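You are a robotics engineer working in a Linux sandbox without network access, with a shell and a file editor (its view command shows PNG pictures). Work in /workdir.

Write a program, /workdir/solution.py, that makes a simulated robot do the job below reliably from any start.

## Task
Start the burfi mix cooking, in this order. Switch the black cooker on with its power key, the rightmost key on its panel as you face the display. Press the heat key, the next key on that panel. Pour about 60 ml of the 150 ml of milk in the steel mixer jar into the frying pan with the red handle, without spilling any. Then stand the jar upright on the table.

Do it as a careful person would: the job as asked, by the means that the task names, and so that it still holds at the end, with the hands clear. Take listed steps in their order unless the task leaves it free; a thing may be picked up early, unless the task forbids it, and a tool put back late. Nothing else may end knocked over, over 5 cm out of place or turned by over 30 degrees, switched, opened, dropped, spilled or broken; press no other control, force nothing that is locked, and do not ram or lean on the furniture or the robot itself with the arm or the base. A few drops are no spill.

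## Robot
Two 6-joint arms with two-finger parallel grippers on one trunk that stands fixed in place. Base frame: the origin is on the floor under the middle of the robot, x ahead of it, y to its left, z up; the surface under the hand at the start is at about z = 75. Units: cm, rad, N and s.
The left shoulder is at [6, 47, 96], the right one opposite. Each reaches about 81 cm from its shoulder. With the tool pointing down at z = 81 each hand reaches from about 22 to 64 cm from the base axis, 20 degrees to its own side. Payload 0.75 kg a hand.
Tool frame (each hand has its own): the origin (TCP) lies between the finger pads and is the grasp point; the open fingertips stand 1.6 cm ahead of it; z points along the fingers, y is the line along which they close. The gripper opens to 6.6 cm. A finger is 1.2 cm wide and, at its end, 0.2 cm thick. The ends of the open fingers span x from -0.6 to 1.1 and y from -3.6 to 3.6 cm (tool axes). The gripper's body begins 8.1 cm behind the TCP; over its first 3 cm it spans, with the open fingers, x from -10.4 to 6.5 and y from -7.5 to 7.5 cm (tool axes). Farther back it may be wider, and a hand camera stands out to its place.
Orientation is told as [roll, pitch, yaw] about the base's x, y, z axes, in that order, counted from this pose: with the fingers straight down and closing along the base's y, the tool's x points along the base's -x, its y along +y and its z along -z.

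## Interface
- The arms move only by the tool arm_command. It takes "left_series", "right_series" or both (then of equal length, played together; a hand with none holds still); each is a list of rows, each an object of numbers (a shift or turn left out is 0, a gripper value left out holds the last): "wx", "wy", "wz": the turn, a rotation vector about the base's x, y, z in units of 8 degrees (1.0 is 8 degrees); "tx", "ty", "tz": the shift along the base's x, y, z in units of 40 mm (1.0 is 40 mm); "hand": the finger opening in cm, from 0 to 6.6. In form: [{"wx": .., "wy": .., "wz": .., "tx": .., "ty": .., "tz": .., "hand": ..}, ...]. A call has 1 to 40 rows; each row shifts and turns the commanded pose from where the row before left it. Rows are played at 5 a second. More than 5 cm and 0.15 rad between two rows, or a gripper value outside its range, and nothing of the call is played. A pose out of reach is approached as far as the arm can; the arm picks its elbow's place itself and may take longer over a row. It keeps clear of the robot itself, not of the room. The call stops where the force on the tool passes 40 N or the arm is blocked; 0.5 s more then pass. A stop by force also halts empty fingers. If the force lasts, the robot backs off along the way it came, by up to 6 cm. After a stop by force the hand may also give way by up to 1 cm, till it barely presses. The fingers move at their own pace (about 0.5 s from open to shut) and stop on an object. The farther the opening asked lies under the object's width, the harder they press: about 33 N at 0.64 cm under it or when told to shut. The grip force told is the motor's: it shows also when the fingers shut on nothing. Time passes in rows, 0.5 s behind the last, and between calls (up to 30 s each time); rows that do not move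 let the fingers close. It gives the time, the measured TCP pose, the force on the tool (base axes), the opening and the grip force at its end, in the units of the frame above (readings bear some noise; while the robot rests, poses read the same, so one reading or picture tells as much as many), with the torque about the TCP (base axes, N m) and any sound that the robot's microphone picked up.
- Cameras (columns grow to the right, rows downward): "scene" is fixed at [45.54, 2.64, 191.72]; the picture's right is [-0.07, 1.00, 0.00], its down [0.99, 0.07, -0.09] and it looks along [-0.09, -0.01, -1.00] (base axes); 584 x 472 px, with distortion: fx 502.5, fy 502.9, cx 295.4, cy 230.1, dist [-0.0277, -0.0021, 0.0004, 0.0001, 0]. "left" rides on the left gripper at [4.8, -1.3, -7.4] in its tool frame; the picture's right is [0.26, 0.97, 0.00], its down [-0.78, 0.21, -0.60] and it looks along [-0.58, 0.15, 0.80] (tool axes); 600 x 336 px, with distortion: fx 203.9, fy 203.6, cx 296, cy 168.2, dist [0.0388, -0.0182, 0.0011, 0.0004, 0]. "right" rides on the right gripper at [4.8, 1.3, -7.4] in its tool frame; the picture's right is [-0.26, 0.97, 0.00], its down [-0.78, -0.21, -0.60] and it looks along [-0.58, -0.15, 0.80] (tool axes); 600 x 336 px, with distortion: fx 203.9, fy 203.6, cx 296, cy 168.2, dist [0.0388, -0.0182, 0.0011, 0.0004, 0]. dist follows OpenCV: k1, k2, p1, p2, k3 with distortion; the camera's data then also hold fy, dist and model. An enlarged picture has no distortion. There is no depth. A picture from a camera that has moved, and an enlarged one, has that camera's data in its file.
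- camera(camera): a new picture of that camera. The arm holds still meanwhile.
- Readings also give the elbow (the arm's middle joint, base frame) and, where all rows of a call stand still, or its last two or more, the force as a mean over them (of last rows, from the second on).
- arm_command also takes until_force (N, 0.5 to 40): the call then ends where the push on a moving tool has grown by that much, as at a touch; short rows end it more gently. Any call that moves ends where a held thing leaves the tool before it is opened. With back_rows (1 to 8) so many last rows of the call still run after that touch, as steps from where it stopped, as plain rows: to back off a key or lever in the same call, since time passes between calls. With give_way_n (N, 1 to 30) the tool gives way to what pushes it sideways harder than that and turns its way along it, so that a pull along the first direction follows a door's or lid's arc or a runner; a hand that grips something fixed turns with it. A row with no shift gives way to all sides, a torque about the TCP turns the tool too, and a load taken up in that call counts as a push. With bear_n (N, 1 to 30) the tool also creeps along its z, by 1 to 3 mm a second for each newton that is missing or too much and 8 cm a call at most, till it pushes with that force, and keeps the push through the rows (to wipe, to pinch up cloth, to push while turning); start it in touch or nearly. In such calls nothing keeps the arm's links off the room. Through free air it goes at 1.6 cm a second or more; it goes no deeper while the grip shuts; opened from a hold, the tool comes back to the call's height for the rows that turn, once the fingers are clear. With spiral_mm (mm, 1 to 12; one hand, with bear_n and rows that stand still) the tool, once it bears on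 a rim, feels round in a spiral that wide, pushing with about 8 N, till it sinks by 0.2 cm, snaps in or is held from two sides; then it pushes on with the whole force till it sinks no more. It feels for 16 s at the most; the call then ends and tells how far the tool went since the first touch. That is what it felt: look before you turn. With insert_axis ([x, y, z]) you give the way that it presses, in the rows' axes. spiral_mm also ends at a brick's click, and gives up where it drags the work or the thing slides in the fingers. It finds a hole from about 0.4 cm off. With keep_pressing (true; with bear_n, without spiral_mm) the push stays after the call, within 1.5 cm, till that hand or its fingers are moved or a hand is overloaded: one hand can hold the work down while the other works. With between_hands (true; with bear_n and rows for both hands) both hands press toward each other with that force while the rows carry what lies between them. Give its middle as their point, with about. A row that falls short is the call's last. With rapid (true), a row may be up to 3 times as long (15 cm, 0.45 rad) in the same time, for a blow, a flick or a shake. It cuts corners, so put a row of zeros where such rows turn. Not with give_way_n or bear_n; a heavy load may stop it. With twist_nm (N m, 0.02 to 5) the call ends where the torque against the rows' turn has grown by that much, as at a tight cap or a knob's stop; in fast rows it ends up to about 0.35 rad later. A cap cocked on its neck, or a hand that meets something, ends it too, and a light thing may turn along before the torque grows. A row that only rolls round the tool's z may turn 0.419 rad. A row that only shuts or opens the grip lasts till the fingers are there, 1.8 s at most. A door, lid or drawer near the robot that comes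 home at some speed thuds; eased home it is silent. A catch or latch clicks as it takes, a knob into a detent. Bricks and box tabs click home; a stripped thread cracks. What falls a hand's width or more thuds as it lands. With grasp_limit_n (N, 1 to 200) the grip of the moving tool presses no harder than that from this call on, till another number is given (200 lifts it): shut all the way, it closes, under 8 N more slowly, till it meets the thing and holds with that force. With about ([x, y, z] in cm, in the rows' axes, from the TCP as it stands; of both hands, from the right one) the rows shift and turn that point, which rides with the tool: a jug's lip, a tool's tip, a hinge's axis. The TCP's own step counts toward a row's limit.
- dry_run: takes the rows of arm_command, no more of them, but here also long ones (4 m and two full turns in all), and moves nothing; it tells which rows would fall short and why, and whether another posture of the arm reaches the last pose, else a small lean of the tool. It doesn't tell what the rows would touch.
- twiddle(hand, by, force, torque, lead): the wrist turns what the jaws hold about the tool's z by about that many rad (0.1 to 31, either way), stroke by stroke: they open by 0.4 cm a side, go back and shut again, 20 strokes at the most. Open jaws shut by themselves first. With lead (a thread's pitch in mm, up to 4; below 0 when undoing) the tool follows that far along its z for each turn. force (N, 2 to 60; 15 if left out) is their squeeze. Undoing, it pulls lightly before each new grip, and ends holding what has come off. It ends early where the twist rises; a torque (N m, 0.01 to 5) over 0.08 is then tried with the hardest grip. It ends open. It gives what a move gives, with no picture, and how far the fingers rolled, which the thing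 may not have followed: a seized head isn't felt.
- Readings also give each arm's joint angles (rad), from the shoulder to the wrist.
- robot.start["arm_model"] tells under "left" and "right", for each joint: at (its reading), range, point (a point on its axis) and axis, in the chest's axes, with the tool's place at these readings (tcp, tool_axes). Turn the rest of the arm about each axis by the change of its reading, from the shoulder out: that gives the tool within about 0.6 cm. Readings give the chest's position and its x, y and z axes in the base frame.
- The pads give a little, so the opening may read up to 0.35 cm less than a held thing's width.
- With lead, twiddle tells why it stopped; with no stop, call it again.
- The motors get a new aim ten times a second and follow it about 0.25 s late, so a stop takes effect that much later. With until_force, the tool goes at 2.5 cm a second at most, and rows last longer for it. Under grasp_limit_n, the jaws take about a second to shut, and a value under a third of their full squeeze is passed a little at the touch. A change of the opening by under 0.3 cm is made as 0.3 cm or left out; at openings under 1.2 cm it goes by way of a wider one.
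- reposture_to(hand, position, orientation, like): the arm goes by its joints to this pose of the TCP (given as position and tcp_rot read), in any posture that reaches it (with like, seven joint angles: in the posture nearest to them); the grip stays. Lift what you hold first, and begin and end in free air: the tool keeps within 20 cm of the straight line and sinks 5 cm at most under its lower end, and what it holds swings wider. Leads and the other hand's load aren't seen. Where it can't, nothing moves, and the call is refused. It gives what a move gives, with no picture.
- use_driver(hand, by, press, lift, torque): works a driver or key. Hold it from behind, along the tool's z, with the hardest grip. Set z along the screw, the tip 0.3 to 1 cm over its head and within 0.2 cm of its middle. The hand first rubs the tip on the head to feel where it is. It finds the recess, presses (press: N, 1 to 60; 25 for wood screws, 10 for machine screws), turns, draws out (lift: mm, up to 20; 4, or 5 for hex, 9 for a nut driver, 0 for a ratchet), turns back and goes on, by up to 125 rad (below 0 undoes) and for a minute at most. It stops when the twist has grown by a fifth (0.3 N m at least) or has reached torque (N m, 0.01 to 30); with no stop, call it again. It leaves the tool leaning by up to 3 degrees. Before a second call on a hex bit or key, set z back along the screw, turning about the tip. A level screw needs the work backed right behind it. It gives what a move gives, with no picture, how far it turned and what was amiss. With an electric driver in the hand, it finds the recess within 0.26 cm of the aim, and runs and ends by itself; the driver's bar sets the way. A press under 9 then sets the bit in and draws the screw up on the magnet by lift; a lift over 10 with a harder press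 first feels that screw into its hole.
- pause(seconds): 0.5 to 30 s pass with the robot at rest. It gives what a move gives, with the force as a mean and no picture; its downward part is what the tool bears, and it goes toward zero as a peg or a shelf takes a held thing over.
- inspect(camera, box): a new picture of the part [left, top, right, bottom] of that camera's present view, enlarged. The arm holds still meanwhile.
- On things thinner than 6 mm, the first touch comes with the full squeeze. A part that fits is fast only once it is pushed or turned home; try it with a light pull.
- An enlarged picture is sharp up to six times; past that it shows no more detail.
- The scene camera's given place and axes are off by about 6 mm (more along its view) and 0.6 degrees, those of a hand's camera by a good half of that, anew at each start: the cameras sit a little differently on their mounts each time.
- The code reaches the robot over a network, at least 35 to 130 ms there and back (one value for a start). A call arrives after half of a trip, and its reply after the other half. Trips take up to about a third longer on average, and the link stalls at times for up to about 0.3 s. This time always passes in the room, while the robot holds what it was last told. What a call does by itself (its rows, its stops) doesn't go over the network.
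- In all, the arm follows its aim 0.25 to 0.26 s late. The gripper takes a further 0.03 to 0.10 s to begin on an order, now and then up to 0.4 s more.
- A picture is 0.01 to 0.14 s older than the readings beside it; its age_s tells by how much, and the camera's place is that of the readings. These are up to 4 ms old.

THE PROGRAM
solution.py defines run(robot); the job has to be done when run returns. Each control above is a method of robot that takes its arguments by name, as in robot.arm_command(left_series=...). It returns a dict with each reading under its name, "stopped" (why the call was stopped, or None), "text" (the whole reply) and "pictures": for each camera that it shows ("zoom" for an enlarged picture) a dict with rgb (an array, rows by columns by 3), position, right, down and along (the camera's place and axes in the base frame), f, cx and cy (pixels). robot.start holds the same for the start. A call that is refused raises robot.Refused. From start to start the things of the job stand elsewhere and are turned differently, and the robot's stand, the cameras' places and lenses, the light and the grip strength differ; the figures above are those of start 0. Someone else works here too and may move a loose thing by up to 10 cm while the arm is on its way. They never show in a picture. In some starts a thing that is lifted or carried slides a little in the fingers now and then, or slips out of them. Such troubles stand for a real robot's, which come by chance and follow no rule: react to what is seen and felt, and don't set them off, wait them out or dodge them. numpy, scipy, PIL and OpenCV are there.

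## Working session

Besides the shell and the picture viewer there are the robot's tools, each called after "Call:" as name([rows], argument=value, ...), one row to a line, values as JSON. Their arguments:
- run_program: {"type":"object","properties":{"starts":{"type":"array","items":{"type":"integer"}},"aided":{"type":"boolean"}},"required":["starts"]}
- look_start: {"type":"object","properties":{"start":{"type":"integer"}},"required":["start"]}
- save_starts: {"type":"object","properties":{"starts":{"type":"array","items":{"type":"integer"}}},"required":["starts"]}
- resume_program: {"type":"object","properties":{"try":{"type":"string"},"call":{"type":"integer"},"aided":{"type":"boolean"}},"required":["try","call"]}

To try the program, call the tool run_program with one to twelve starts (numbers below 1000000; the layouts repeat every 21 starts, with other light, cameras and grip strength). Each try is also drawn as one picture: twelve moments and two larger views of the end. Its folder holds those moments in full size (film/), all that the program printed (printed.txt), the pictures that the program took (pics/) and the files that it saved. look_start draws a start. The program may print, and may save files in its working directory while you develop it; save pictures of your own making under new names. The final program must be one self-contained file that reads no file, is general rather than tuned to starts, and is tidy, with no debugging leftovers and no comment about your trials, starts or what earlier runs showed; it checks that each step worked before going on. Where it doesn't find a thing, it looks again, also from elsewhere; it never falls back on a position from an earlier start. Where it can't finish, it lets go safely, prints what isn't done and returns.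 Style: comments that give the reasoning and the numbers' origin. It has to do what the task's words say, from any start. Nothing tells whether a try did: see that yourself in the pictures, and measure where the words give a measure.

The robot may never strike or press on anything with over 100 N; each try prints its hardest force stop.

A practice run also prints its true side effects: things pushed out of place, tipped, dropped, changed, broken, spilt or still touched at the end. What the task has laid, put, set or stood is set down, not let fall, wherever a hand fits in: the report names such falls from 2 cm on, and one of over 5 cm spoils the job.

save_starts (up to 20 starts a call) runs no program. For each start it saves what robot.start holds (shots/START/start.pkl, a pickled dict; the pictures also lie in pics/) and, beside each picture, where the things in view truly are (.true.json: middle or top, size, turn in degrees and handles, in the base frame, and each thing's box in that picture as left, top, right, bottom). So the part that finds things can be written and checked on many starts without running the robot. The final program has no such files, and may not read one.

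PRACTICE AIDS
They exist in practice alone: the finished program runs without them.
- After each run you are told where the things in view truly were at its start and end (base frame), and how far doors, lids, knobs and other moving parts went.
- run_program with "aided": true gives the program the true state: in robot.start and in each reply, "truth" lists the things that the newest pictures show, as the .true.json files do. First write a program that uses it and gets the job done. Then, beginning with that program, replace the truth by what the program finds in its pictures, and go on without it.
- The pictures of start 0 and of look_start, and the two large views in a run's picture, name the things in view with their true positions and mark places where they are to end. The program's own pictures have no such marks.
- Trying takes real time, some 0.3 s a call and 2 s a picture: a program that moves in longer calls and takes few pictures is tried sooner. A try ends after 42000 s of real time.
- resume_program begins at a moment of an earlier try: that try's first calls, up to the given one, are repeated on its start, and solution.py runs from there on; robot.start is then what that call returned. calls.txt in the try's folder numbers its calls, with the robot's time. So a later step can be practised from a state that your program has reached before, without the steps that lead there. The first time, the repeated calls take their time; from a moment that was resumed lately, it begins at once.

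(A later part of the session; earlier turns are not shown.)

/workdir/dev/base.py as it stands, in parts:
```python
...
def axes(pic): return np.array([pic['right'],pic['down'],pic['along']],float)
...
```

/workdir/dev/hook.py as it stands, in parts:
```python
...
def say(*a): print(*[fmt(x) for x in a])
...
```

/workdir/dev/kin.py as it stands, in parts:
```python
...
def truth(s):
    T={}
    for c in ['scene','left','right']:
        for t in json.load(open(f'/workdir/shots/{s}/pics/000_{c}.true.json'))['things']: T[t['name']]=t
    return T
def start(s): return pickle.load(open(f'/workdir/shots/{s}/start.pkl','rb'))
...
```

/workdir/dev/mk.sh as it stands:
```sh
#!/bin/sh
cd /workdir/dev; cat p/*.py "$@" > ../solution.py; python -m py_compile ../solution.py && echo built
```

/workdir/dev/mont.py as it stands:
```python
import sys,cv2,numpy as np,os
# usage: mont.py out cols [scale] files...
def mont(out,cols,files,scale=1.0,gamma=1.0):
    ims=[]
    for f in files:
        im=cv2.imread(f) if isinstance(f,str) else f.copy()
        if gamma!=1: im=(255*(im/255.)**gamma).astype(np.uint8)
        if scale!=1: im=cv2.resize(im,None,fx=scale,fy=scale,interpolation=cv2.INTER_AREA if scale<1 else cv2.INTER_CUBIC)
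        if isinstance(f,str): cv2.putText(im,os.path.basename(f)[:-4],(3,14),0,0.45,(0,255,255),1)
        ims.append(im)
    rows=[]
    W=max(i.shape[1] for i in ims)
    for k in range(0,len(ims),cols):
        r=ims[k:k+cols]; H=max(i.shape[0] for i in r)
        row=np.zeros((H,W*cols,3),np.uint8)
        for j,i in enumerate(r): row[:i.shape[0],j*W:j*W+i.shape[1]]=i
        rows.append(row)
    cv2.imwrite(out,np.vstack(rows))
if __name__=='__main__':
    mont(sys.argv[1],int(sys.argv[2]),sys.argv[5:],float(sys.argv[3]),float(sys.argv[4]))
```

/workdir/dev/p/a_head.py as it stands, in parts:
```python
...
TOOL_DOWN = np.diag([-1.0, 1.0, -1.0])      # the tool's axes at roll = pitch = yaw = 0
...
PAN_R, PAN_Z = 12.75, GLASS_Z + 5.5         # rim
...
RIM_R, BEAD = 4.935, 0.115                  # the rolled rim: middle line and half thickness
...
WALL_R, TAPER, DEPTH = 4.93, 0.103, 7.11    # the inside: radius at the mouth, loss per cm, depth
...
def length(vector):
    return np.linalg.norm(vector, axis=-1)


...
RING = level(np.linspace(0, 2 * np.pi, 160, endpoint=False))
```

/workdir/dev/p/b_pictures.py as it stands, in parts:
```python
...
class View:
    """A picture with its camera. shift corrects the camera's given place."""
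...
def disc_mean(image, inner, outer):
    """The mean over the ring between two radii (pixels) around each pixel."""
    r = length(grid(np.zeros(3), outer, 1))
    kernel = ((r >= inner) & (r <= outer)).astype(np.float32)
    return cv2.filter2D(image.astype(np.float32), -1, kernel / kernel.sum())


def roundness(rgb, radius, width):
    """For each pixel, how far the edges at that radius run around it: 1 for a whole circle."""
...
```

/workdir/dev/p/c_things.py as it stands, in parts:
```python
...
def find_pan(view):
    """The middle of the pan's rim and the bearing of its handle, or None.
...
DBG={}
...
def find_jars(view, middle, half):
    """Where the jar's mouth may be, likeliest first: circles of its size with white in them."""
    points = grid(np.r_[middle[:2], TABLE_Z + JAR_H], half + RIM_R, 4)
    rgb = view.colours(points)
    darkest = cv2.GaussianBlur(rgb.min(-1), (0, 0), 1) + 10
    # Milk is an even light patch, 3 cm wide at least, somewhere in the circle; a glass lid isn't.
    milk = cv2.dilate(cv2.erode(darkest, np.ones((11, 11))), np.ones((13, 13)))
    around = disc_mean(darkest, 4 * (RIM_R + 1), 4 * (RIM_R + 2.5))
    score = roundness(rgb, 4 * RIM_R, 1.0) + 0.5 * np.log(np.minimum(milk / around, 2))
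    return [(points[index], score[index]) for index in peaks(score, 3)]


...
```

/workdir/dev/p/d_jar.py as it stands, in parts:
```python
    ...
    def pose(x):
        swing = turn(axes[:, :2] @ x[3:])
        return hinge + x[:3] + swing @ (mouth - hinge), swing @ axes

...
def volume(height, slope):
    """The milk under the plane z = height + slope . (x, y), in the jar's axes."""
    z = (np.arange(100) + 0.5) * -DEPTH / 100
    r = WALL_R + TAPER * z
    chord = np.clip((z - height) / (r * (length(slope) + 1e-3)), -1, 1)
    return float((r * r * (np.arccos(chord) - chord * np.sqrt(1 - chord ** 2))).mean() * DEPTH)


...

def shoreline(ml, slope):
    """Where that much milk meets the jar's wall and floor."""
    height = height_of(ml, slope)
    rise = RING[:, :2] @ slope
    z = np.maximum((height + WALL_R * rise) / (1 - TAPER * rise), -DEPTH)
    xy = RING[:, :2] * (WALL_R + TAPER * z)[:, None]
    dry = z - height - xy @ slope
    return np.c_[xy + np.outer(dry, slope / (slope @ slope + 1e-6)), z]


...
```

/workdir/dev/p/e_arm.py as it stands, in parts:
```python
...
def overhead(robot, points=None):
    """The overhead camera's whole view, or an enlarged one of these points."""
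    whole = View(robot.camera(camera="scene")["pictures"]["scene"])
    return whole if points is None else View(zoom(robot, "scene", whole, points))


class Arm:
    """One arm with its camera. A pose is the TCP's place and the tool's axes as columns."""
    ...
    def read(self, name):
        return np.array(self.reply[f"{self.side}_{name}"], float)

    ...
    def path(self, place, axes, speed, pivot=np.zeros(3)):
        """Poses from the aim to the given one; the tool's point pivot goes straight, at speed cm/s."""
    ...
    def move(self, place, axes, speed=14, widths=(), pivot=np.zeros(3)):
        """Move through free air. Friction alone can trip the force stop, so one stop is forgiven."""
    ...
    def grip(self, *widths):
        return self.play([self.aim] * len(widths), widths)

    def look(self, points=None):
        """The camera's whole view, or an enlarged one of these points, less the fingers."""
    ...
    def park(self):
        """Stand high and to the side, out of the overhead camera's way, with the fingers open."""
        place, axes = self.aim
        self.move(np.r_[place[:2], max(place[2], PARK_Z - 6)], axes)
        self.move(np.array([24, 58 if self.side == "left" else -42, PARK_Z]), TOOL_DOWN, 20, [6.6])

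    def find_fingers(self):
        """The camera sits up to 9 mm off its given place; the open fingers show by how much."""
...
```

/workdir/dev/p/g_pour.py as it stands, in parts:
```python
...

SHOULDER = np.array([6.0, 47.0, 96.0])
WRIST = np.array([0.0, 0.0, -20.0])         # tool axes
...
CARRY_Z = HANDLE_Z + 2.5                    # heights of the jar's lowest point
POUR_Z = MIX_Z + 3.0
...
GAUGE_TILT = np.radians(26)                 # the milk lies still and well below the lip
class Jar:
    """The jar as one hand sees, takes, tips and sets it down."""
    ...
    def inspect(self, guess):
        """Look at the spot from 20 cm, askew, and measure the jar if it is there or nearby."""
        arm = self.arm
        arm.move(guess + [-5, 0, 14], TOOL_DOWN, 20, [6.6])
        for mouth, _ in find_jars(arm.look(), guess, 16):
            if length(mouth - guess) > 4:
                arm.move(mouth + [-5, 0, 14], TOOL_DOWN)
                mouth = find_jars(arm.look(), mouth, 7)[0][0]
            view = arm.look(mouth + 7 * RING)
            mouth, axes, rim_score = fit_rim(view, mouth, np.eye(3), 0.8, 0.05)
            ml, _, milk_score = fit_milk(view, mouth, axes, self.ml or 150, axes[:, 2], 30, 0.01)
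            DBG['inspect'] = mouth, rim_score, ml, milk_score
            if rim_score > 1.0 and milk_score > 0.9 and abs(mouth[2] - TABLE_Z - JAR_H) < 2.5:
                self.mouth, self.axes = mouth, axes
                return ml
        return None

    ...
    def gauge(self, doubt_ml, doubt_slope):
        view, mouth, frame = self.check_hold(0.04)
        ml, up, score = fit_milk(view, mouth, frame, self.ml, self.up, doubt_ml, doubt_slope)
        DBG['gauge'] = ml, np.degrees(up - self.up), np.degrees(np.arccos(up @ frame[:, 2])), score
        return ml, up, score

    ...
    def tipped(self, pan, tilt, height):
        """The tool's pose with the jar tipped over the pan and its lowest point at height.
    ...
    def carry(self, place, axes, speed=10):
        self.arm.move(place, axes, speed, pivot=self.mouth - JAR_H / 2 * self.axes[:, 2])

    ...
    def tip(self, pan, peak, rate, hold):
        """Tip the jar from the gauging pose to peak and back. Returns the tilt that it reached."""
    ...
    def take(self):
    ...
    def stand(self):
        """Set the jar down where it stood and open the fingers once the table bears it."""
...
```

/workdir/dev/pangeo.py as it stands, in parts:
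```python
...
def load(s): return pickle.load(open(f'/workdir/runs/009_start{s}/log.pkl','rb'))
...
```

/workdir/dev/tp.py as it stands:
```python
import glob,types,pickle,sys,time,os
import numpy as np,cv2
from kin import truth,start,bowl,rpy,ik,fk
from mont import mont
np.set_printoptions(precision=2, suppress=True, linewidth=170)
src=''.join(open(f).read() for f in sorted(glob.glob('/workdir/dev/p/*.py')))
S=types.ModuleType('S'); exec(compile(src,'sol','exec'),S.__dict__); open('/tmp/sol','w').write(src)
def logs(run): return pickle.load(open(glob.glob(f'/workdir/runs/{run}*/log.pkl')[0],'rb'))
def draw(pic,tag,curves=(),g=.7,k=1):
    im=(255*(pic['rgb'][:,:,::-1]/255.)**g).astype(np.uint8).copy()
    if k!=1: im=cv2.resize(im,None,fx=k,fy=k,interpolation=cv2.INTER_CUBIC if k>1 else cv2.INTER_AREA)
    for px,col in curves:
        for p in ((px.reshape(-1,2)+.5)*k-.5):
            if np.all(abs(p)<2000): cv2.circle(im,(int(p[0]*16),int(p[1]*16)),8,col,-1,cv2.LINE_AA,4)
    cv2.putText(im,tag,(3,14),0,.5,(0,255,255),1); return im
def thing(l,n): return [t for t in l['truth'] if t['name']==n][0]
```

View /workdir/view/b.png

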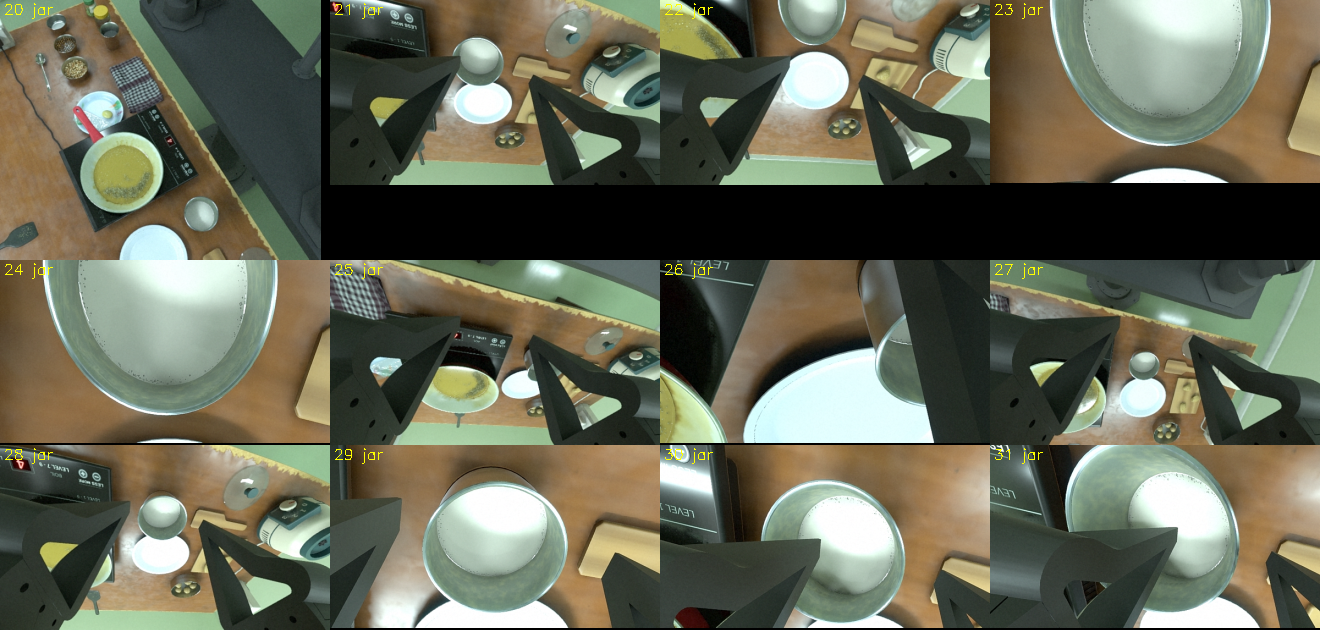

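```bash
cd /workdir/dev; cat > /tmp/a.py <<'E'
from tp import *
import glob
for d in sorted(glob.glob('/workdir/runs/01[0-3]_start*')):
    try: L=pickle.load(open(d+'/log.pkl','rb'))
    except Exception as e: print(d,e); continue
    o=[]
    for l in L:
        r=l['read']
        if r.get('left_width',9)<1.2 : o.append((l['tag'],r['left_width'],r['left_grip_force']))
    rr=[l['read']['right_grip_force'] for l in L if l['read'].get('right_width',9)<.3]
    print(d[-12:],o[:1],o[-1:], rr[:1])
t=truth(3); print([x for x in (t.values() if isinstance(t,dict) else t) if 'jar' in x['name']])
E
cp /tmp/a.py a_.py; python a_.py; grep -n "def glide" -A10 base.py
```

```text
s/010_start0 [('lifted', 0.26, 33.1)] [('side', 0.26, 33.2)] []
s/010_start9 [('lifted', 0.39, 33.4)] [('22 after', 0.36, 32.7)] []
s/011_start0 [('shut', 0.7, 33.0)] [('28 late z', 0.48, 33.0)] []
s/011_start1 [('shut', 0.47, 32.5)] [('28 late z', 0.44, 33.1)] []
s/011_start2 [('shut', 0.68, 30.3)] [('28 late z', 0.31, 30.4)] []
s/011_start3 [('shut', 0.84, 32.5)] [('28 late z', 0.0, 25.2)] []
s/011_start5 [('shut', 0.6, 33.4)] [('28 late z', 0.55, 33.0)] []
s/011_start9 [('shut', 0.63, 33.3)] [('28 late z', 0.33, 33.3)] []
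s/012_start0 [] [] [22.7]
/012_start10 [('jar', 0.39, 31.2)] [('26 low', 0.39, 30.7)] [21.6]
s/013_start0 [('jar', 0.41, 33.1)] [('26b', 0.41, 33.2)] [22.7]
/013_start17 [('jar', 0.38, 33.0)] [('26b', 0.38, 32.9)] [26.0]
/013_start19 [('jar', 0.28, 25.1)] [('26b', 0.28, 24.9)] [18.9]
s/013_start3 [] [] [26.1]
s/013_start8 [('jar', 0.38, 26.2)] [('26b', 0.38, 26.3)] [20.5]
s/013_start9 [('jar', 0.39, 33.0)] [('26b', 0.39, 32.6)] [23.6]
[{'name': 'mixer jar', 'centre': [33.3, 27.3, 80.1], 'size': [10.1, 10.1, 10.2], 'yaw': 105.0, 'tilt': 0, 'foot_top_z': [75.0, 85.2], 'box': [513, -15, 633, 96]}, {'name': 'mixer jar lid', 'centre': [27.8, 47.5, 76.9], 'size': [11.2, 11.2, 3.8], 'yaw': 90.0, 'tilt': 0, 'foot_top_z': [75.0, 78.8]}]
43:    def glide(s,h,p=None,R=None,speed=10.,turn=0.4,pivot=(0,0,0),rest=0,nmin=3,**kw):
44-        p0,Ra=s.cmd[h]; p=p0 if p is None else np.array(p,float); R=Ra if R is None else R
45-        a=p0+Ra@pivot; b=p+R@pivot; w=logr(R@Ra.T)
46-        n=int(min(40-rest,max(nmin,np.ceil(5*1.57*max(np.linalg.norm(b-a)/speed,np.linalg.norm(w)/turn)))))
47-        rows=[]; pp,RR=p0,Ra
48-        for i in range(1,n+1):
49-            t=.5-.5*np.cos(np.pi*i/n); Ri=rv(w*t)@Ra; pi=a+(b-a)*t-Ri@pivot
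50-            x=(pi-pp)/4; y=logr(Ri@RR.T)/np.radians(8); pp,RR=pi,Ri
51-            rows.append(dict(zip(('tx','ty','tz','wx','wy','wz'),map(float,np.r_[x,y]))))
52-        r=s.note(s.r.arm_command(**{h+'_series':rows+[{'tx':0.}]*rest},**kw))
53-        s.cmd[h]=(p,R) if not r['stopped'] else s.pose(h)
```

```bash
cd /workdir/dev; cat > a_.py <<'E'
from tp import *
import glob
for d in sorted(glob.glob('/workdir/runs/01[2-3]_start*')):
    L=pickle.load(open(d+'/log.pkl','rb'))
    for i,l in enumerate(L):
        if l['cam']=='left' and 'dist' in l['pic'] and l['tag'] in('jar','end'):
            try: j=np.array(thing(l,'mixer jar')['centre'])
            except: continue
            v=S.View(l['pic'])
            print(d[-11:],i,[(np.round(p[:2]-j[:2],0).tolist(),round(float(s),2)) for p,s in S.find_jars(v,j,16)])
E
python a_.py; nproc
```

```text
/012_start0 23 [([-2.0, -0.0], 1.24), ([12.0, 0.0], 0.99), ([14.0, 1.0], 0.93)]
/012_start0 27 [([-2.0, -0.0], 1.24), ([12.0, 0.0], 1.0), ([14.0, 1.0], 0.94)]
/012_start0 31 [([-2.0, -0.0], 1.25), ([12.0, 0.0], 0.99), ([14.0, 1.0], 0.93)]
/012_start0 35 [([-2.0, -0.0], 1.25), ([12.0, 0.0], 0.99), ([14.0, 1.0], 0.93)]
012_start10 23 [([-1.0, -2.0], 1.13), ([16.0, -4.0], 0.93), ([-4.0, -1.0], 0.85)]
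012_start10 34 [([-1.0, -2.0], 1.11), ([16.0, -3.0], 0.91), ([-4.0, -1.0], 0.85)]
/013_start0 21 [([-2.0, -0.0], 1.25), ([12.0, 0.0], 0.99), ([14.0, 1.0], 0.93)]
/013_start0 29 [([-2.0, -0.0], 1.25), ([12.0, 1.0], 0.98), ([14.0, 1.0], 0.91)]
013_start17 21 [([2.0, -0.0], 1.19), ([-2.0, 1.0], 0.67), ([-2.0, -1.0], 0.65)]
013_start17 29 [([2.0, -0.0], 1.15), ([-11.0, -20.0], 0.55), ([-12.0, -21.0], 0.54)]
013_start19 21 [([1.0, -2.0], 1.1), ([20.0, -4.0], 0.58), ([17.0, 11.0], 0.5)]
013_start19 29 [([1.0, -2.0], 1.02), ([20.0, -8.0], 0.53), ([18.0, -6.0], 0.52)]
/013_start3 21 [([-2.0, 0.0], 1.17), ([9.0, 2.0], 0.97), ([-11.0, -15.0], 0.71)]
/013_start8 21 [([10.0, 2.0], 1.04), ([-1.0, -1.0], 0.95), ([-10.0, -20.0], 0.71)]
/013_start8 22 [([12.0, 2.0], 0.9), ([0.0, -1.0], 0.89), ([-4.0, -1.0], 0.67)]
/013_start8 25 [([6.0, -5.0], 0.94), ([4.0, -6.0], 0.93), ([-14.0, 6.0], 0.67)]
/013_start8 27 [([-1.0, -2.0], 1.11), ([10.0, 0.0], 0.71), ([8.0, 2.0], 0.65)]
/013_start8 28 [([-1.0, -1.0], 1.06), ([-4.0, -3.0], 0.73), ([8.0, 4.0], 0.68)]
/013_start8 36 [([-1.0, -1.0], 1.02), ([10.0, 2.0], 0.9), ([12.0, 4.0], 0.59)]
/013_start9 21 [([-0.0, 0.0], 1.09), ([-3.0, 1.0], 0.83), ([-3.0, -1.0], 0.78)]
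/013_start9 29 [([-0.0, 0.0], 1.14), ([-3.0, 1.0], 0.84), ([-3.0, -1.0], 0.77)]
2
```

```bash
cd /workdir/dev; python - <<'E'
import re
s=open('p/c_things.py').read()
s=s.replace('''    around = disc_mean(darkest, 4 * (RIM_R + 1), 4 * (RIM_R + 2.5))
    score = roundness(rgb, 4 * RIM_R, 1.0) + 0.5 * np.log(np.minimum(milk / around, 2))
''','''    # It is lighter than the table around and than the steel wall; a white plate is light all over.
    around = disc_mean(darkest, 4 * (RIM_R + 1), 4 * (RIM_R + 2.5))
    wall = cv2.erode(darkest, cv2.getStructuringElement(cv2.MORPH_ELLIPSE, (35, 35)))
    contrast = np.minimum(milk / np.maximum(around, wall), 2)
    score = roundness(rgb, 4 * RIM_R, 1.0) + 0.5 * np.log(contrast)
''')
open('p/c_things.py','w').write(s)
s=open('p/g_pour.py').read()
s=s.replace('''                arm.move(mouth + [-5, 0, 14], TOOL_DOWN)
                mouth = find_jars(arm.look(), mouth, 7)[0][0]
''','''                guess = mouth
                arm.move(guess + VANTAGE, TOOL_DOWN)
                mouth = find_jars(arm.look(), guess, 5)[0][0]
''').replace("arm.move(guess + [-5, 0, 14], TOOL_DOWN, 20, [6.6])","arm.move(guess + VANTAGE, TOOL_DOWN, 20, [6.6])")
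s=s.replace('''SHOULDER = np''','''VANTAGE = np.array([-5.0, 0.0, 14.0])       # from the mouth: the camera sees it clear of the fingers

SHOULDER = np''')
open('p/g_pour.py','w').write(s)
E
cat >> a_.py <<'E'
print()
for k in range(40):
    st=start(k); T=truth(k); T=T.values() if isinstance(T,dict) else T
    j=np.array([x for x in T if x['name']=='mixer jar'][0]['centre'])
    print(k,[(int(np.linalg.norm(p[:2]-j[:2])),round(float(s),2)) for p,s in S.find_jars(S.View(st['pictures']['scene']),*S.WORKTOP)[:2]],end='; ')
E
python a_.py; python - <<'E'
import sys; sys.path.insert(0,'/workdir/dev')
from tp import *
for d in range(36,70,3): print(d,round(S.volume(-S.WALL_R*np.tan(np.radians(d)),np.array([np.tan(np.radians(d)),0])),1),end='; ')
E
```

```text
/012_start0 23 [([-2.0, -0.0], 1.24), ([11.0, 1.0], 0.9), ([14.0, 0.0], 0.83)]
/012_start0 27 [([-2.0, -0.0], 1.24), ([11.0, 1.0], 0.89), ([14.0, 1.0], 0.84)]
/012_start0 31 [([-2.0, -0.0], 1.25), ([11.0, 1.0], 0.89), ([14.0, 0.0], 0.83)]
/012_start0 35 [([-2.0, -0.0], 1.25), ([11.0, 1.0], 0.89), ([14.0, 0.0], 0.83)]
012_start10 23 [([-1.0, -2.0], 1.13), ([-4.0, -1.0], 0.85), ([16.0, -4.0], 0.85)]
012_start10 34 [([-1.0, -2.0], 1.11), ([-4.0, -1.0], 0.85), ([16.0, -3.0], 0.83)]
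/013_start0 21 [([-2.0, -0.0], 1.25), ([11.0, 1.0], 0.9), ([14.0, 0.0], 0.83)]
/013_start0 29 [([-2.0, -0.0], 1.25), ([11.0, 2.0], 0.89), ([-5.0, 0.0], 0.82)]
013_start17 21 [([2.0, -0.0], 1.19), ([-2.0, 1.0], 0.67), ([-2.0, -1.0], 0.65)]
013_start17 29 [([2.0, -0.0], 1.15), ([-11.0, -20.0], 0.55), ([-12.0, -21.0], 0.54)]
013_start19 21 [([1.0, -2.0], 1.1), ([20.0, -3.0], 0.54), ([17.0, 11.0], 0.5)]
013_start19 29 [([1.0, -2.0], 1.02), ([18.0, -6.0], 0.51), ([20.0, -8.0], 0.5)]
/013_start3 21 [([-2.0, 0.0], 1.17), ([10.0, 2.0], 0.81), ([8.0, 4.0], 0.79)]
/013_start8 21 [([-1.0, -1.0], 0.95), ([10.0, 2.0], 0.91), ([8.0, 4.0], 0.74)]
/013_start8 22 [([0.0, -1.0], 0.89), ([12.0, 2.0], 0.78), ([-4.0, -1.0], 0.67)]
/013_start8 25 [([4.0, -6.0], 0.93), ([6.0, -4.0], 0.91), ([-14.0, 6.0], 0.67)]
/013_start8 27 [([-1.0, -2.0], 1.11), ([10.0, 0.0], 0.65), ([8.0, 3.0], 0.62)]
/013_start8 28 [([-1.0, -1.0], 1.06), ([-4.0, -3.0], 0.73), ([8.0, 4.0], 0.65)]
/013_start8 36 [([-1.0, -1.0], 1.02), ([10.0, 2.0], 0.78), ([8.0, 4.0], 0.69)]
/013_start9 21 [([-0.0, 0.0], 1.09), ([-3.0, 1.0], 0.83), ([-3.0, -1.0], 0.78)]
/013_start9 29 [([-0.0, 0.0], 1.14), ([-3.0, 1.0], 0.84), ([-3.0, -1.0], 0.77)]

0 [(1, 1.18), (59, 0.74)]; 1 [(75, 0.77), (55, 0.53)]; 2 [(0, 1.05), (1, 1.03)]; 3 [(0, 1.21), (69, 0.76)]; 4 [(0, 1.2), (49, 0.58)]; 5 [(0, 0.88), (19, 0.86)]; 6 [(0, 1.1), (2, 1.02)]; 7 [(1, 1.19), (18, 0.8)]; 8 [(1, 1.22), (47, 0.73)]; 9 [(2, 1.21), (2, 0.92)]; 10 [(0, 1.06), (2, 1.02)]; 11 [(1, 1.11), (2, 1.04)]; 12 [(0, 1.16), (13, 0.78)]; 13 [(0, 1.17), (21, 0.86)]; 14 [(91, 0.78), (1, 0.78)]; 15 [(0, 1.14), (75, 0.75)]; 16 [(0, 0.84), (74, 0.72)]; 17 [(0, 1.21), (46, 0.69)]; 18 [(2, 0.87), (2, 0.86)]; 19 [(2, 1.19), (10, 0.79)]; 20 [(1, 0.97), (1, 0.92)]; 21 [(0, 1.09), (2, 1.05)]; 22 [(0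, 1.03), (1, 0.95)]; 23 [(0, 1.19), (12, 0.9)]; 24 [(0, 1.16), (2, 1.03)]; 25 [(1, 1.0), (1, 0.97)]; 26 [(0, 0.8), (94, 0.76)]; 27 [(2, 0.97), (0, 0.87)]; 28 [(1, 0.77), (34, 0.7)]; 29 [(1, 1.16), (1, 1.0)]; 30 [(1, 1.16), (14, 0.89)]; 31 [(0, 0.67), (10, 0.65)]; 32 [(2, 1.03), (0, 0.9)]; 33 [(1, 1.06), (77, 0.79)]; 34 [(1, 1.08), (0, 1.05)]; 35 [(1, 1.04), (24, 0.85)]; 36 [(0, 0.98), (100, 0.87)]; 37 [(1, 0.76), (0, 0.74)]; 38 [(1, 1.1), (2, 0.86)]; 39 [(1, 0.86), (22, 0.84)]; 36 220.9; 39 196.1; 42 171.7; 45 149.1; 48 128.4; 51 109.7; 54 92.8; 57 77.5; 60 63.7; 63 51.3; 66 40.1; 69 30.2; 
```

```bash
cd /workdir/dev; python - <<'E'
s=open('p/g_pour.py').read()
s=s.replace('''        for mouth, _ in find_jars(arm.look(), guess, 16):
''','''        candidates = find_jars(arm.look(), guess, 16)
        for mouth, _ in sorted(candidates, key=lambda c: 0.01 * length(c[0] - guess) - c[1]):
''')
open('p/g_pour.py','w').write(s)
s=open('p/d_jar.py').read()
s=s.replace('''def shoreline(''','''def tilt_holding(ml):
    """The tilt at which the jar is brim full with that much."""
    slopes = np.linspace(4, 0.5, 141)
    return float(np.arctan(np.interp(ml, [volume(-WALL_R * s, np.array([s, 0])) for s in slopes], slopes)))


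def shoreline(''')
open('p/d_jar.py','w').write(s)
E
cat > lay.py <<'E'
from kin import truth
import numpy as np
o={}
for k in range(21):
    T=truth(k); T=list(T.values()) if isinstance(T,dict) else T
    p=[x for x in T if x['name']=='frying pan'][0]['centre']; j=[x for x in T if x['name']=='mixer jar'][0]['centre']
    o[k]=p[:2]+j[:2]
print('LAY=',o)
E
python lay.py >> hook.py
cat >> hook.py <<'E'
def layout(r):
    v=np.r_[r.truth['frying pan']['centre'][:2],r.truth['mixer jar']['centre'][:2]]
    return min(LAY,key=lambda k:np.linalg.norm(v-LAY[k]))
E
tail -4 hook.py | cut -c1-900
cat > x3.py <<'E'
PLAN={0:(0,6,2),1:(0,12,2),5:(0,6,0),6:(2,12,0),7:(-2,6,2),8:(0,12,1),9:(0,4,1),10:(2,6,0),11:(-2,12,3),13:(0,20,2),2:(0,6,2),4:(0,12,1)}
def go(r):
    k=layout(r); d,rate,hold=PLAN[k]
    left,right=Arm(r,'left'),Arm(r,'right')
    for a in(left,right): a.park()
    left.find_fingers()
    pan=find_pan(overhead(r))[0]
    if k in(2,4): pan=np.array([54,31,PAN_Z])
    J=Jar(r,left); r.tag='jar'
    def info(t):
        j=r.truth['mixer jar']; say(t,DBG['gauge'][0],DBG['gauge'][2],DBG['gauge'][3],'T',j['tilt'])
    J.take(); say(PLAN[k],'ml0',J.ml)
    r.tag='8'; J.carry(*J.tipped(pan,.15,CARRY_Z+1.5)); _,J.up,q=J.gauge(3,.06); info('8')
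    r.tag='26'; J.carry(*J.tipped(pan,GAUGE_TILT,POUR_Z+3.5),8); left.grip(*[0]*8); ml,J.up,q=J.gauge(3,.06); info('26')
    J.carry(*J.tipped(pan,GAUGE_TILT,POUR_Z+3.5),8); left.grip(*[0]*5);  r.tag='26b'; ml,J.up,q=J.gauge(1,.03); info('26b')
    def at_peak():
        r.tag='peak'; p,R=left.pose(); left.look(p+(J.mouth+6.5*RING@J.axes.T)@R.T); DBG['T']=r.truth['mixer jar']['tilt']
    DBG['at peak']=at_peak
    peak=tilt_holding(J.ml-60)+np.radians(d)
    J.tip(pan,peak,np.radians(rate),hold); say('aim',np.degrees(peak),DBG['peak'],'T',DBG['T'],'lag',DBG['lag'])
    J.ml-=60; o=[]
    for i in range(4):
        r.tag=f'after{i}'; J.gauge(20,.01); o.append((DBG['gauge'][0],DBG['gauge'][3]))
        if i<3: left.grip(*[0]*6)
    say(o)
    r.tag='up'; J.carry(*J.tipped(pan,.15,CARRY_Z+1.5)); J.gauge(20,.02); info('up')
    r.tag='back'; J.stand()
    r.tag='end'; say('ml',J.inspect(J.stood_at),DBG['inspect'][3]); overhead(r,pan+22*RING)
E
./mk.sh hook.py x3.py
```

```text
LAY= {0: [52.8, -3.2, 27.9, 24.8], 1: [44.5, -1.3, 24.8, 26.7], 2: [52.0, 5.1, 30.9, 37.8], 3: [52.8, 0.6, 33.3, 27.3], 4: [46.5, -0.7, 29.4, 26.2], 5: [51.5, 1.5, 24.9, 26.8], 6: [54.1, 0.9, 29.4, 28.2], 7: [47.7, -2.1, 33.8, 27.4], 8: [54.6, -1.9, 41.1, 26.2], 9: [41.1, 7.3, 26.5, 38.1], 10: [47.6, 10.6, 28.6, 38.3], 11: [53.1, -1.5, 27.9, 18.5], 12: [53.4, 10.2, 30.5, 38.1], 13: [54.2, 1.5, 26.9, 25.6], 14: [56.0, 6.2, 26.6, 23.7], 15: [49.7, 8.1, 26.0, 36.3], 16: [56.0, 3.1, 25.3, 31.5], 17: [42.2, -5.4, 33.7, 18.6], 18: [54.6, 2.4, 26.1, 22.9], 19: [45.9, -2.5, 24.4, 34.9], 20: [59.6, 6.1, 32.2, 24.6]}
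def layout(r):
    v=np.r_[r.truth['frying pan']['centre'][:2],r.truth['mixer jar']['centre'][:2]]
    return min(LAY,key=lambda k:np.linalg.norm(v-LAY[k]))
built
```

Call:
run_program(starts=[0,1,5,6,7,8,9,10,11,13,2,4], aided=true)

```text
start 0: the program ran to its end; ended at 82 s after 55 calls; force stops 1, the hardest at 40 N; side effects: spilled 3 ml, and the words allow no drop; picture: runs/014_start0/film.png
truly, at the start (base frame, cm): power key middle [31.5, -17.5, 81.1], slid to -0.0 (shut 0.0, open 0.0); heat key middle [31.5, -15.2, 81.1], slid to -0.0 (shut 0.0, open 0.0); mixer jar middle [27.9, 24.8, 80.1], turned 78.0 degrees; frying pan middle [52.8, -3.2, 85.4], turned 41.0 degrees; plus key middle [31.5, 5.2, 81.1], slid to -0.0 (shut 0.0, open 0.0); minus key middle [31.5, 7.5, 81.1], slid to -0.0 (shut 0.0, open 0.0); ghee lump middle [46.2, -27.2, 76.3]; checked towel middle [30.5, -34.2, 75.4], its own corners [[36.2, -44.8, 75.1], [35.9, -22.4, 75.1], [24.0, -24.0, 76.3], [24.4, -45.9, 75.7]], 34% lying open; flowered plate middle [48.7, -29.1, 76.0], turned 90.0 degrees; polythene sheet middle [52.3, -26.7, 76.4], its own corners [[58.5, -30.9, 77.1], [51.3, -19.4, 77.6], [51.4, -20.7, 77.7], [56.8, -30.8, 79.7]], 44% lying open; induction cooker middle [48.2, -5.0, 78.1], turned 90.0 degrees; steel tumbler middle [30.5, -56.0, 80.0], turned 90.0 degrees; peanut bowl middle [49.0, -50.5, 77.1], turned 90.0 degrees
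truly, at the end (base frame, cm): power key middle [31.4, -17.5, 81.1], slid to -0.0 (shut 0.0, open 0.0); heat key middle [31.4, -15.2, 81.1], slid to -0.0 (shut 0.0, open 0.0); mixer jar middle [27.9, 24.6, 80.1], turned 75.0 degrees; frying pan middle [52.8, -3.2, 85.4], turned 41.0 degrees; minus key middle [31.4, 7.5, 81.1], slid to -0.0 (shut 0.0, open 0.0); plus key middle [31.4, 5.2, 81.1], slid to -0.0 (shut 0.0, open 0.0); steel tumbler middle [30.5, -56.0, 80.0], turned 90.0 degrees; mixer jar lid middle [27.8, 42.5, 76.9], turned 90.0 degrees; checked towel middle [30.5, -34.2, 75.3], its own corners [[36.2, -44.8, 75.1], [35.9, -22.4, 75.1], [24.1, -24.0, 76.3], [24.4, -45.9, 75.6]], 34% lying open; wooden paddle middle [38.2, 41.2, 75.5], turned 90.0 degrees; ghee jar lid middle [29.5, -66.5, 84.4], turned -110.0 degrees; speed knob middle [28.4, 52.7, 80.0], turned to 0.0 degrees (shut 0.0, open 120.0); ghee jar middle [29.5, -66.5, 79.9], turned -110.0 degrees; burfi portion middle [46.8, 44.9, 77.1]; peanut bowl middle [49.0, -50.5, 77.1], turned 90.0 degrees; ghee lump middle [46.2, -27.2, 76.3]
truly, parts that move: power key slides from 0 (shut) to 0 (open) mm: -0 at the start, -0 to -0 on the way, -0 at the end; heat key slides from 0 (shut) to 0 (open) mm: -0 at the start, -0 to -0 on the way, -0 at the end; plus key slides from 0 (shut) to 0 (open) mm: -0 at the start, -0 to -0 on the way, -0 at the end; minus key slides from 0 (shut) to 0 (open) mm: -0 at the start, -0 to -0 on the way, -0 at the end; speed knob turns from 0 (shut) to 120 (open) degrees: 0 at the start, 0 to 0 on the way, 0 at the end; grinding rotor turns from 0 (shut) to 360 (open) degrees: 0 at the start, -0.1 to 0 on the way, -0.1 at the end
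(0 6 2) ml0 148.4
8 148.24 8.64 1.44 T 8
26 147.81 22.17 1.7 T 22
26b 147.81 23.13 1.68 T 23
!! 32 peak ['stops so far: 1, the hardest at 40 N', 'stopped in row 7 (left hand): the force on the tool passed its limit at 40 N (the readings are from after the stop); the commanded pose is now the measured one']
aim 54.83 (54.82 [0.1 -0.0 -0.1]) T 54 lag ([-0.4 0.3 -0.7] -2.72)
((95.57 1) (95.62 1.17) (95.68 1.22) (95.95 1.11))
up 104.94 10.15 1.48 T 8
ml 103.56 1.64

start 1: the program ran to its end; ended at 83 s after 55 calls; force stops 0; side effects: none; picture: runs/014_start1/film.png
truly, at the start (base frame, cm): power key middle [31.4, -12.5, 81.1], slid to -0.0 (shut 0.0, open 0.0); heat key middle [31.4, -10.2, 81.1], slid to -0.0 (shut 0.0, open 0.0); mixer jar middle [24.8, 26.7, 80.1], turned 72.0 degrees; frying pan middle [44.5, -1.3, 85.4], turned -72.0 degrees; minus key middle [31.4, 12.5, 81.1], slid to -0.0 (shut 0.0, open 0.0); plus key middle [31.4, 10.2, 81.1], slid to -0.0 (shut 0.0, open 0.0); induction cooker middle [48.2, 0.0, 78.1], turned 90.0 degrees; checked towel middle [30.5, -29.2, 75.4], its own corners [[36.2, -39.8, 75.1], [35.9, -17.4, 75.1], [24.0, -19.0, 76.3], [24.4, -40.9, 75.7]], 34% lying open; ghee lump middle [46.2, -22.2, 76.3]; flowered plate middle [48.7, -24.1, 76.0], turned 90.0 degrees; polythene sheet middle [52.3, -21.7, 76.4], its own corners [[58.5, -25.9, 77.1], [51.3, -14.4, 77.6], [51.4, -15.7, 77.7], [56.8, -25.8, 79.7]], 44% lying open; white plate middle [54.9, 30.5, 76.0], turned 90.0 degrees; wooden paddle middle [38.2, 46.2, 75.5], turned 90.0 degrees; mixer jar lid middle [27.8, 47.5, 76.9], turned 90.0 degrees
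truly, at the end (base frame, cm): power key middle [31.5, -12.5, 81.1], slid to -0.0 (shut 0.0, open 0.0); heat key middle [31.5, -10.2, 81.1], slid to -0.0 (shut 0.0, open 0.0); mixer jar middle [24.8, 26.8, 80.1], turned 62.0 degrees; frying pan middle [44.5, -1.3, 85.4], turned -72.0 degrees; minus key middle [31.5, 12.5, 81.1], slid to -0.0 (shut 0.0, open 0.0); steel tumbler middle [30.5, -51.0, 80.0], turned 90.0 degrees; plus key middle [31.5, 10.2, 81.1], slid to -0.0 (shut 0.0, open 0.0); ghee jar lid middle [29.5, -61.5, 84.4], turned -110.0 degrees; mixer jar lid middle [27.8, 47.5, 76.9], turned 90.0 degrees; ghee jar middle [29.5, -61.5, 79.9], turned -110.0 degrees; checked towel middle [30.5, -29.2, 75.4], its own corners [[36.2, -39.8, 75.1], [35.9, -17.4, 75.1], [24.0, -19.0, 76.3], [24.4, -40.9, 75.7]], 34% lying open; wooden paddle middle [38.2, 46.2, 75.5], turned 90.0 degrees; cardamom jar lid middle [31.0, -71.5, 83.2], turned -120.0 degrees; speed knob middle [28.4, 57.7, 80.0], turned to 0.0 degrees (shut 0.0, open 120.0); peanut bowl middle [49.0, -45.5, 77.1], turned 90.0 degrees; cardamom jar middle [31.0, -71.5, 79.3], turned -120.0 degrees
truly, parts that move: power key slides from 0 (shut) to 0 (open) mm: -0 at the start, -0 to -0 on the way, -0 at the end; heat key slides from 0 (shut) to 0 (open) mm: -0 at the start, -0 to -0 on the way, -0 at the end; minus key slides from 0 (shut) to 0 (open) mm: -0 at the start, -0 to -0 on the way, -0 at the end; plus key slides from 0 (shut) to 0 (open) mm: -0 at the start, -0 to -0 on the way, -0 at the end; speed knob turns from 0 (shut) to 120 (open) degrees: 0 at the start, 0 to 0 on the way, 0 at the end; grinding rotor turns from 0 (shut) to 360 (open) degrees: -1.7 at the start, -1.7 to -1.6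 on the way, -1.6 at the end
(0 12 2) ml0 148.32
8 148.83 7.28 1.54 T 6
26 144.75 23.4 1.65 T 23
26b 147.53 23.04 1.62 T 23
aim 54.84 (55.37 [0.0 -0.2 0.4]) T 55 lag ([-0.2 0.2 -3.2] -3.44)
((88.77 1.1) (96.91 1.54) (93.96 1.47) (97.44 1.53))
up 98.67 8.42 1.59 T 6
ml 98.36 1.78

start 5: the program ran to its end; ended at 76 s after 55 calls; force stops 0; side effects: spilled 5 ml or g; spilled 5 ml, and the words allow no drop; something was spilt; picture: runs/014_start5/film.png
truly, at the start (base frame, cm): power key middle [31.5, -12.5, 81.1], slid to -0.0 (shut 0.0, open 0.0); heat key middle [31.5, -10.2, 81.1], slid to -0.0 (shut 0.0, open 0.0); mixer jar middle [24.9, 26.8, 80.1], turned 10.0 degrees; frying pan middle [51.5, 1.5, 85.4], turned -48.0 degrees; minus key middle [31.4, 12.5, 81.1], slid to -0.0 (shut 0.0, open 0.0); plus key middle [31.4, 10.2, 81.1], slid to -0.0 (shut 0.0, open 0.0); induction cooker middle [48.2, 0.0, 78.1], turned 90.0 degrees; checked towel middle [30.5, -29.2, 75.4], its own corners [[36.2, -39.8, 75.1], [36.0, -17.4, 75.1], [24.1, -19.0, 76.3], [24.4, -40.9, 75.7]], 34% lying open; ghee lump middle [46.2, -22.2, 76.3]; flowered plate middle [48.7, -24.1, 76.0], turned 90.0 degrees; white plate middle [54.9, 30.5, 76.0], turned 90.0 degrees; polythene sheet middle [52.3, -21.7, 76.4], its own corners [[58.5, -25.9, 77.1], [51.3, -14.4, 77.6], [51.4, -15.7, 77.7], [56.8, -25.8, 79.7]], 44% lying open; wooden paddle middle [38.2, 46.3, 75.5], turned 90.0 degrees; mixer jar lid middle [27.8, 47.5, 76.9], turned 90.0 degrees
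truly, at the end (base frame, cm): power key middle [31.5, -12.5, 81.1], slid to -0.0 (shut 0.0, open 0.0); heat key middle [31.5, -10.2, 81.1], slid to -0.0 (shut 0.0, open 0.0); mixer jar middle [25.0, 26.6, 80.1], turned 5.0 degrees; frying pan middle [51.5, 1.5, 85.4], turned -48.0 degrees; minus key middle [31.4, 12.5, 81.1], slid to -0.0 (shut 0.0, open 0.0); plus key middle [31.4, 10.2, 81.1], slid to -0.0 (shut 0.0, open 0.0); steel tumbler middle [30.5, -51.0, 80.0], turned 90.0 degrees; ghee jar lid middle [29.5, -61.5, 84.4], turned -110.0 degrees; mixer jar lid middle [27.8, 47.5, 76.9], turned 90.0 degrees; ghee jar middle [29.5, -61.5, 79.9], turned -110.0 degrees; checked towel middle [30.5, -29.2, 75.4], its own corners [[36.2, -39.8, 75.1], [36.0, -17.4, 75.1], [24.1, -19.0, 76.3], [24.4, -40.9, 75.7]], 34% lying open; wooden paddle middle [38.2, 46.3, 75.5], turned 90.0 degrees; cardamom jar lid middle [31.0, -71.5, 83.2], turned -120.0 degrees; speed knob middle [28.4, 57.7, 80.0], turned to 0.0 degrees (shut 0.0, open 120.0); peanut bowl middle [49.0, -45.5, 77.1], turned 90.0 degrees; cardamom jar middle [31.0, -71.5, 79.3], turned -120.0 degrees
truly, parts that move: power key slides from 0 (shut) to 0 (open) mm: -0 at the start, -0 to -0 on the way, -0 at the end; heat key slides from 0 (shut) to 0 (open) mm: -0 at the start, -0 to -0 on the way, -0 at the end; minus key slides from 0 (shut) to 0 (open) mm: -0 at the start, -0 to -0 on the way, -0 at the end; plus key slides from 0 (shut) to 0 (open) mm: -0 at the start, -0 to -0 on the way, -0 at the end; speed knob turns from 0 (shut) to 120 (open) degrees: 0 at the start, 0 to 0 on the way, 0 at the end; grinding rotor turns from 0 (shut) to 360 (open) degrees: -0 at the start, -0 to -0 on the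 way, 0 at the end
(0 6 0) ml0 150.3
8 146.77 6.1 1.4 T 5
26 146.62 22.87 1.41 T 23
26b 148.82 23.5 1.41 T 24
aim 54.46 (55.03 [0.2 -0.1 0.5]) T 55 lag ([-0.2 0.1 -3.3] -3.41)
((97.07 1.05) (97.41 1.21) (98.39 1.02) (97.96 1.05))
up 104.81 4.93 1.17 T 5
ml 106.39 1.62

start 6: the program ran to its end; ended at 78 s after 55 calls; force stops 0; side effects: none; picture: runs/014_start6/film.png
truly, at the start (base frame, cm): power key middle [31.5, -7.5, 81.1], slid to -0.0 (shut 0.0, open 0.0); heat key middle [31.5, -5.2, 81.1], slid to -0.0 (shut 0.0, open 0.0); mixer jar middle [29.4, 28.2, 80.1], turned -8.0 degrees; frying pan middle [54.1, 0.9, 85.4], turned -12.0 degrees; plus key middle [31.4, 15.2, 81.1], slid to -0.0 (shut 0.0, open 0.0); minus key middle [31.4, 17.5, 81.1], slid to -0.0 (shut 0.0, open 0.0); induction cooker middle [48.2, 5.0, 78.1], turned 90.0 degrees; checked towel middle [30.5, -24.2, 75.4], its own corners [[36.2, -34.8, 75.1], [35.9, -12.4, 75.1], [24.1, -14.0, 76.3], [24.4, -35.9, 75.7]], 34% lying open; ghee lump middle [46.2, -17.2, 76.3]; flowered plate middle [48.7, -19.1, 76.0], turned 90.0 degrees; polythene sheet middle [52.3, -16.7, 76.4], its own corners [[58.5, -20.9, 77.1], [51.3, -9.4, 77.6], [51.4, -10.7, 77.7], [56.8, -20.8, 79.7]], 44% lying open; white plate middle [54.9, 35.5, 76.0], turned 90.0 degrees
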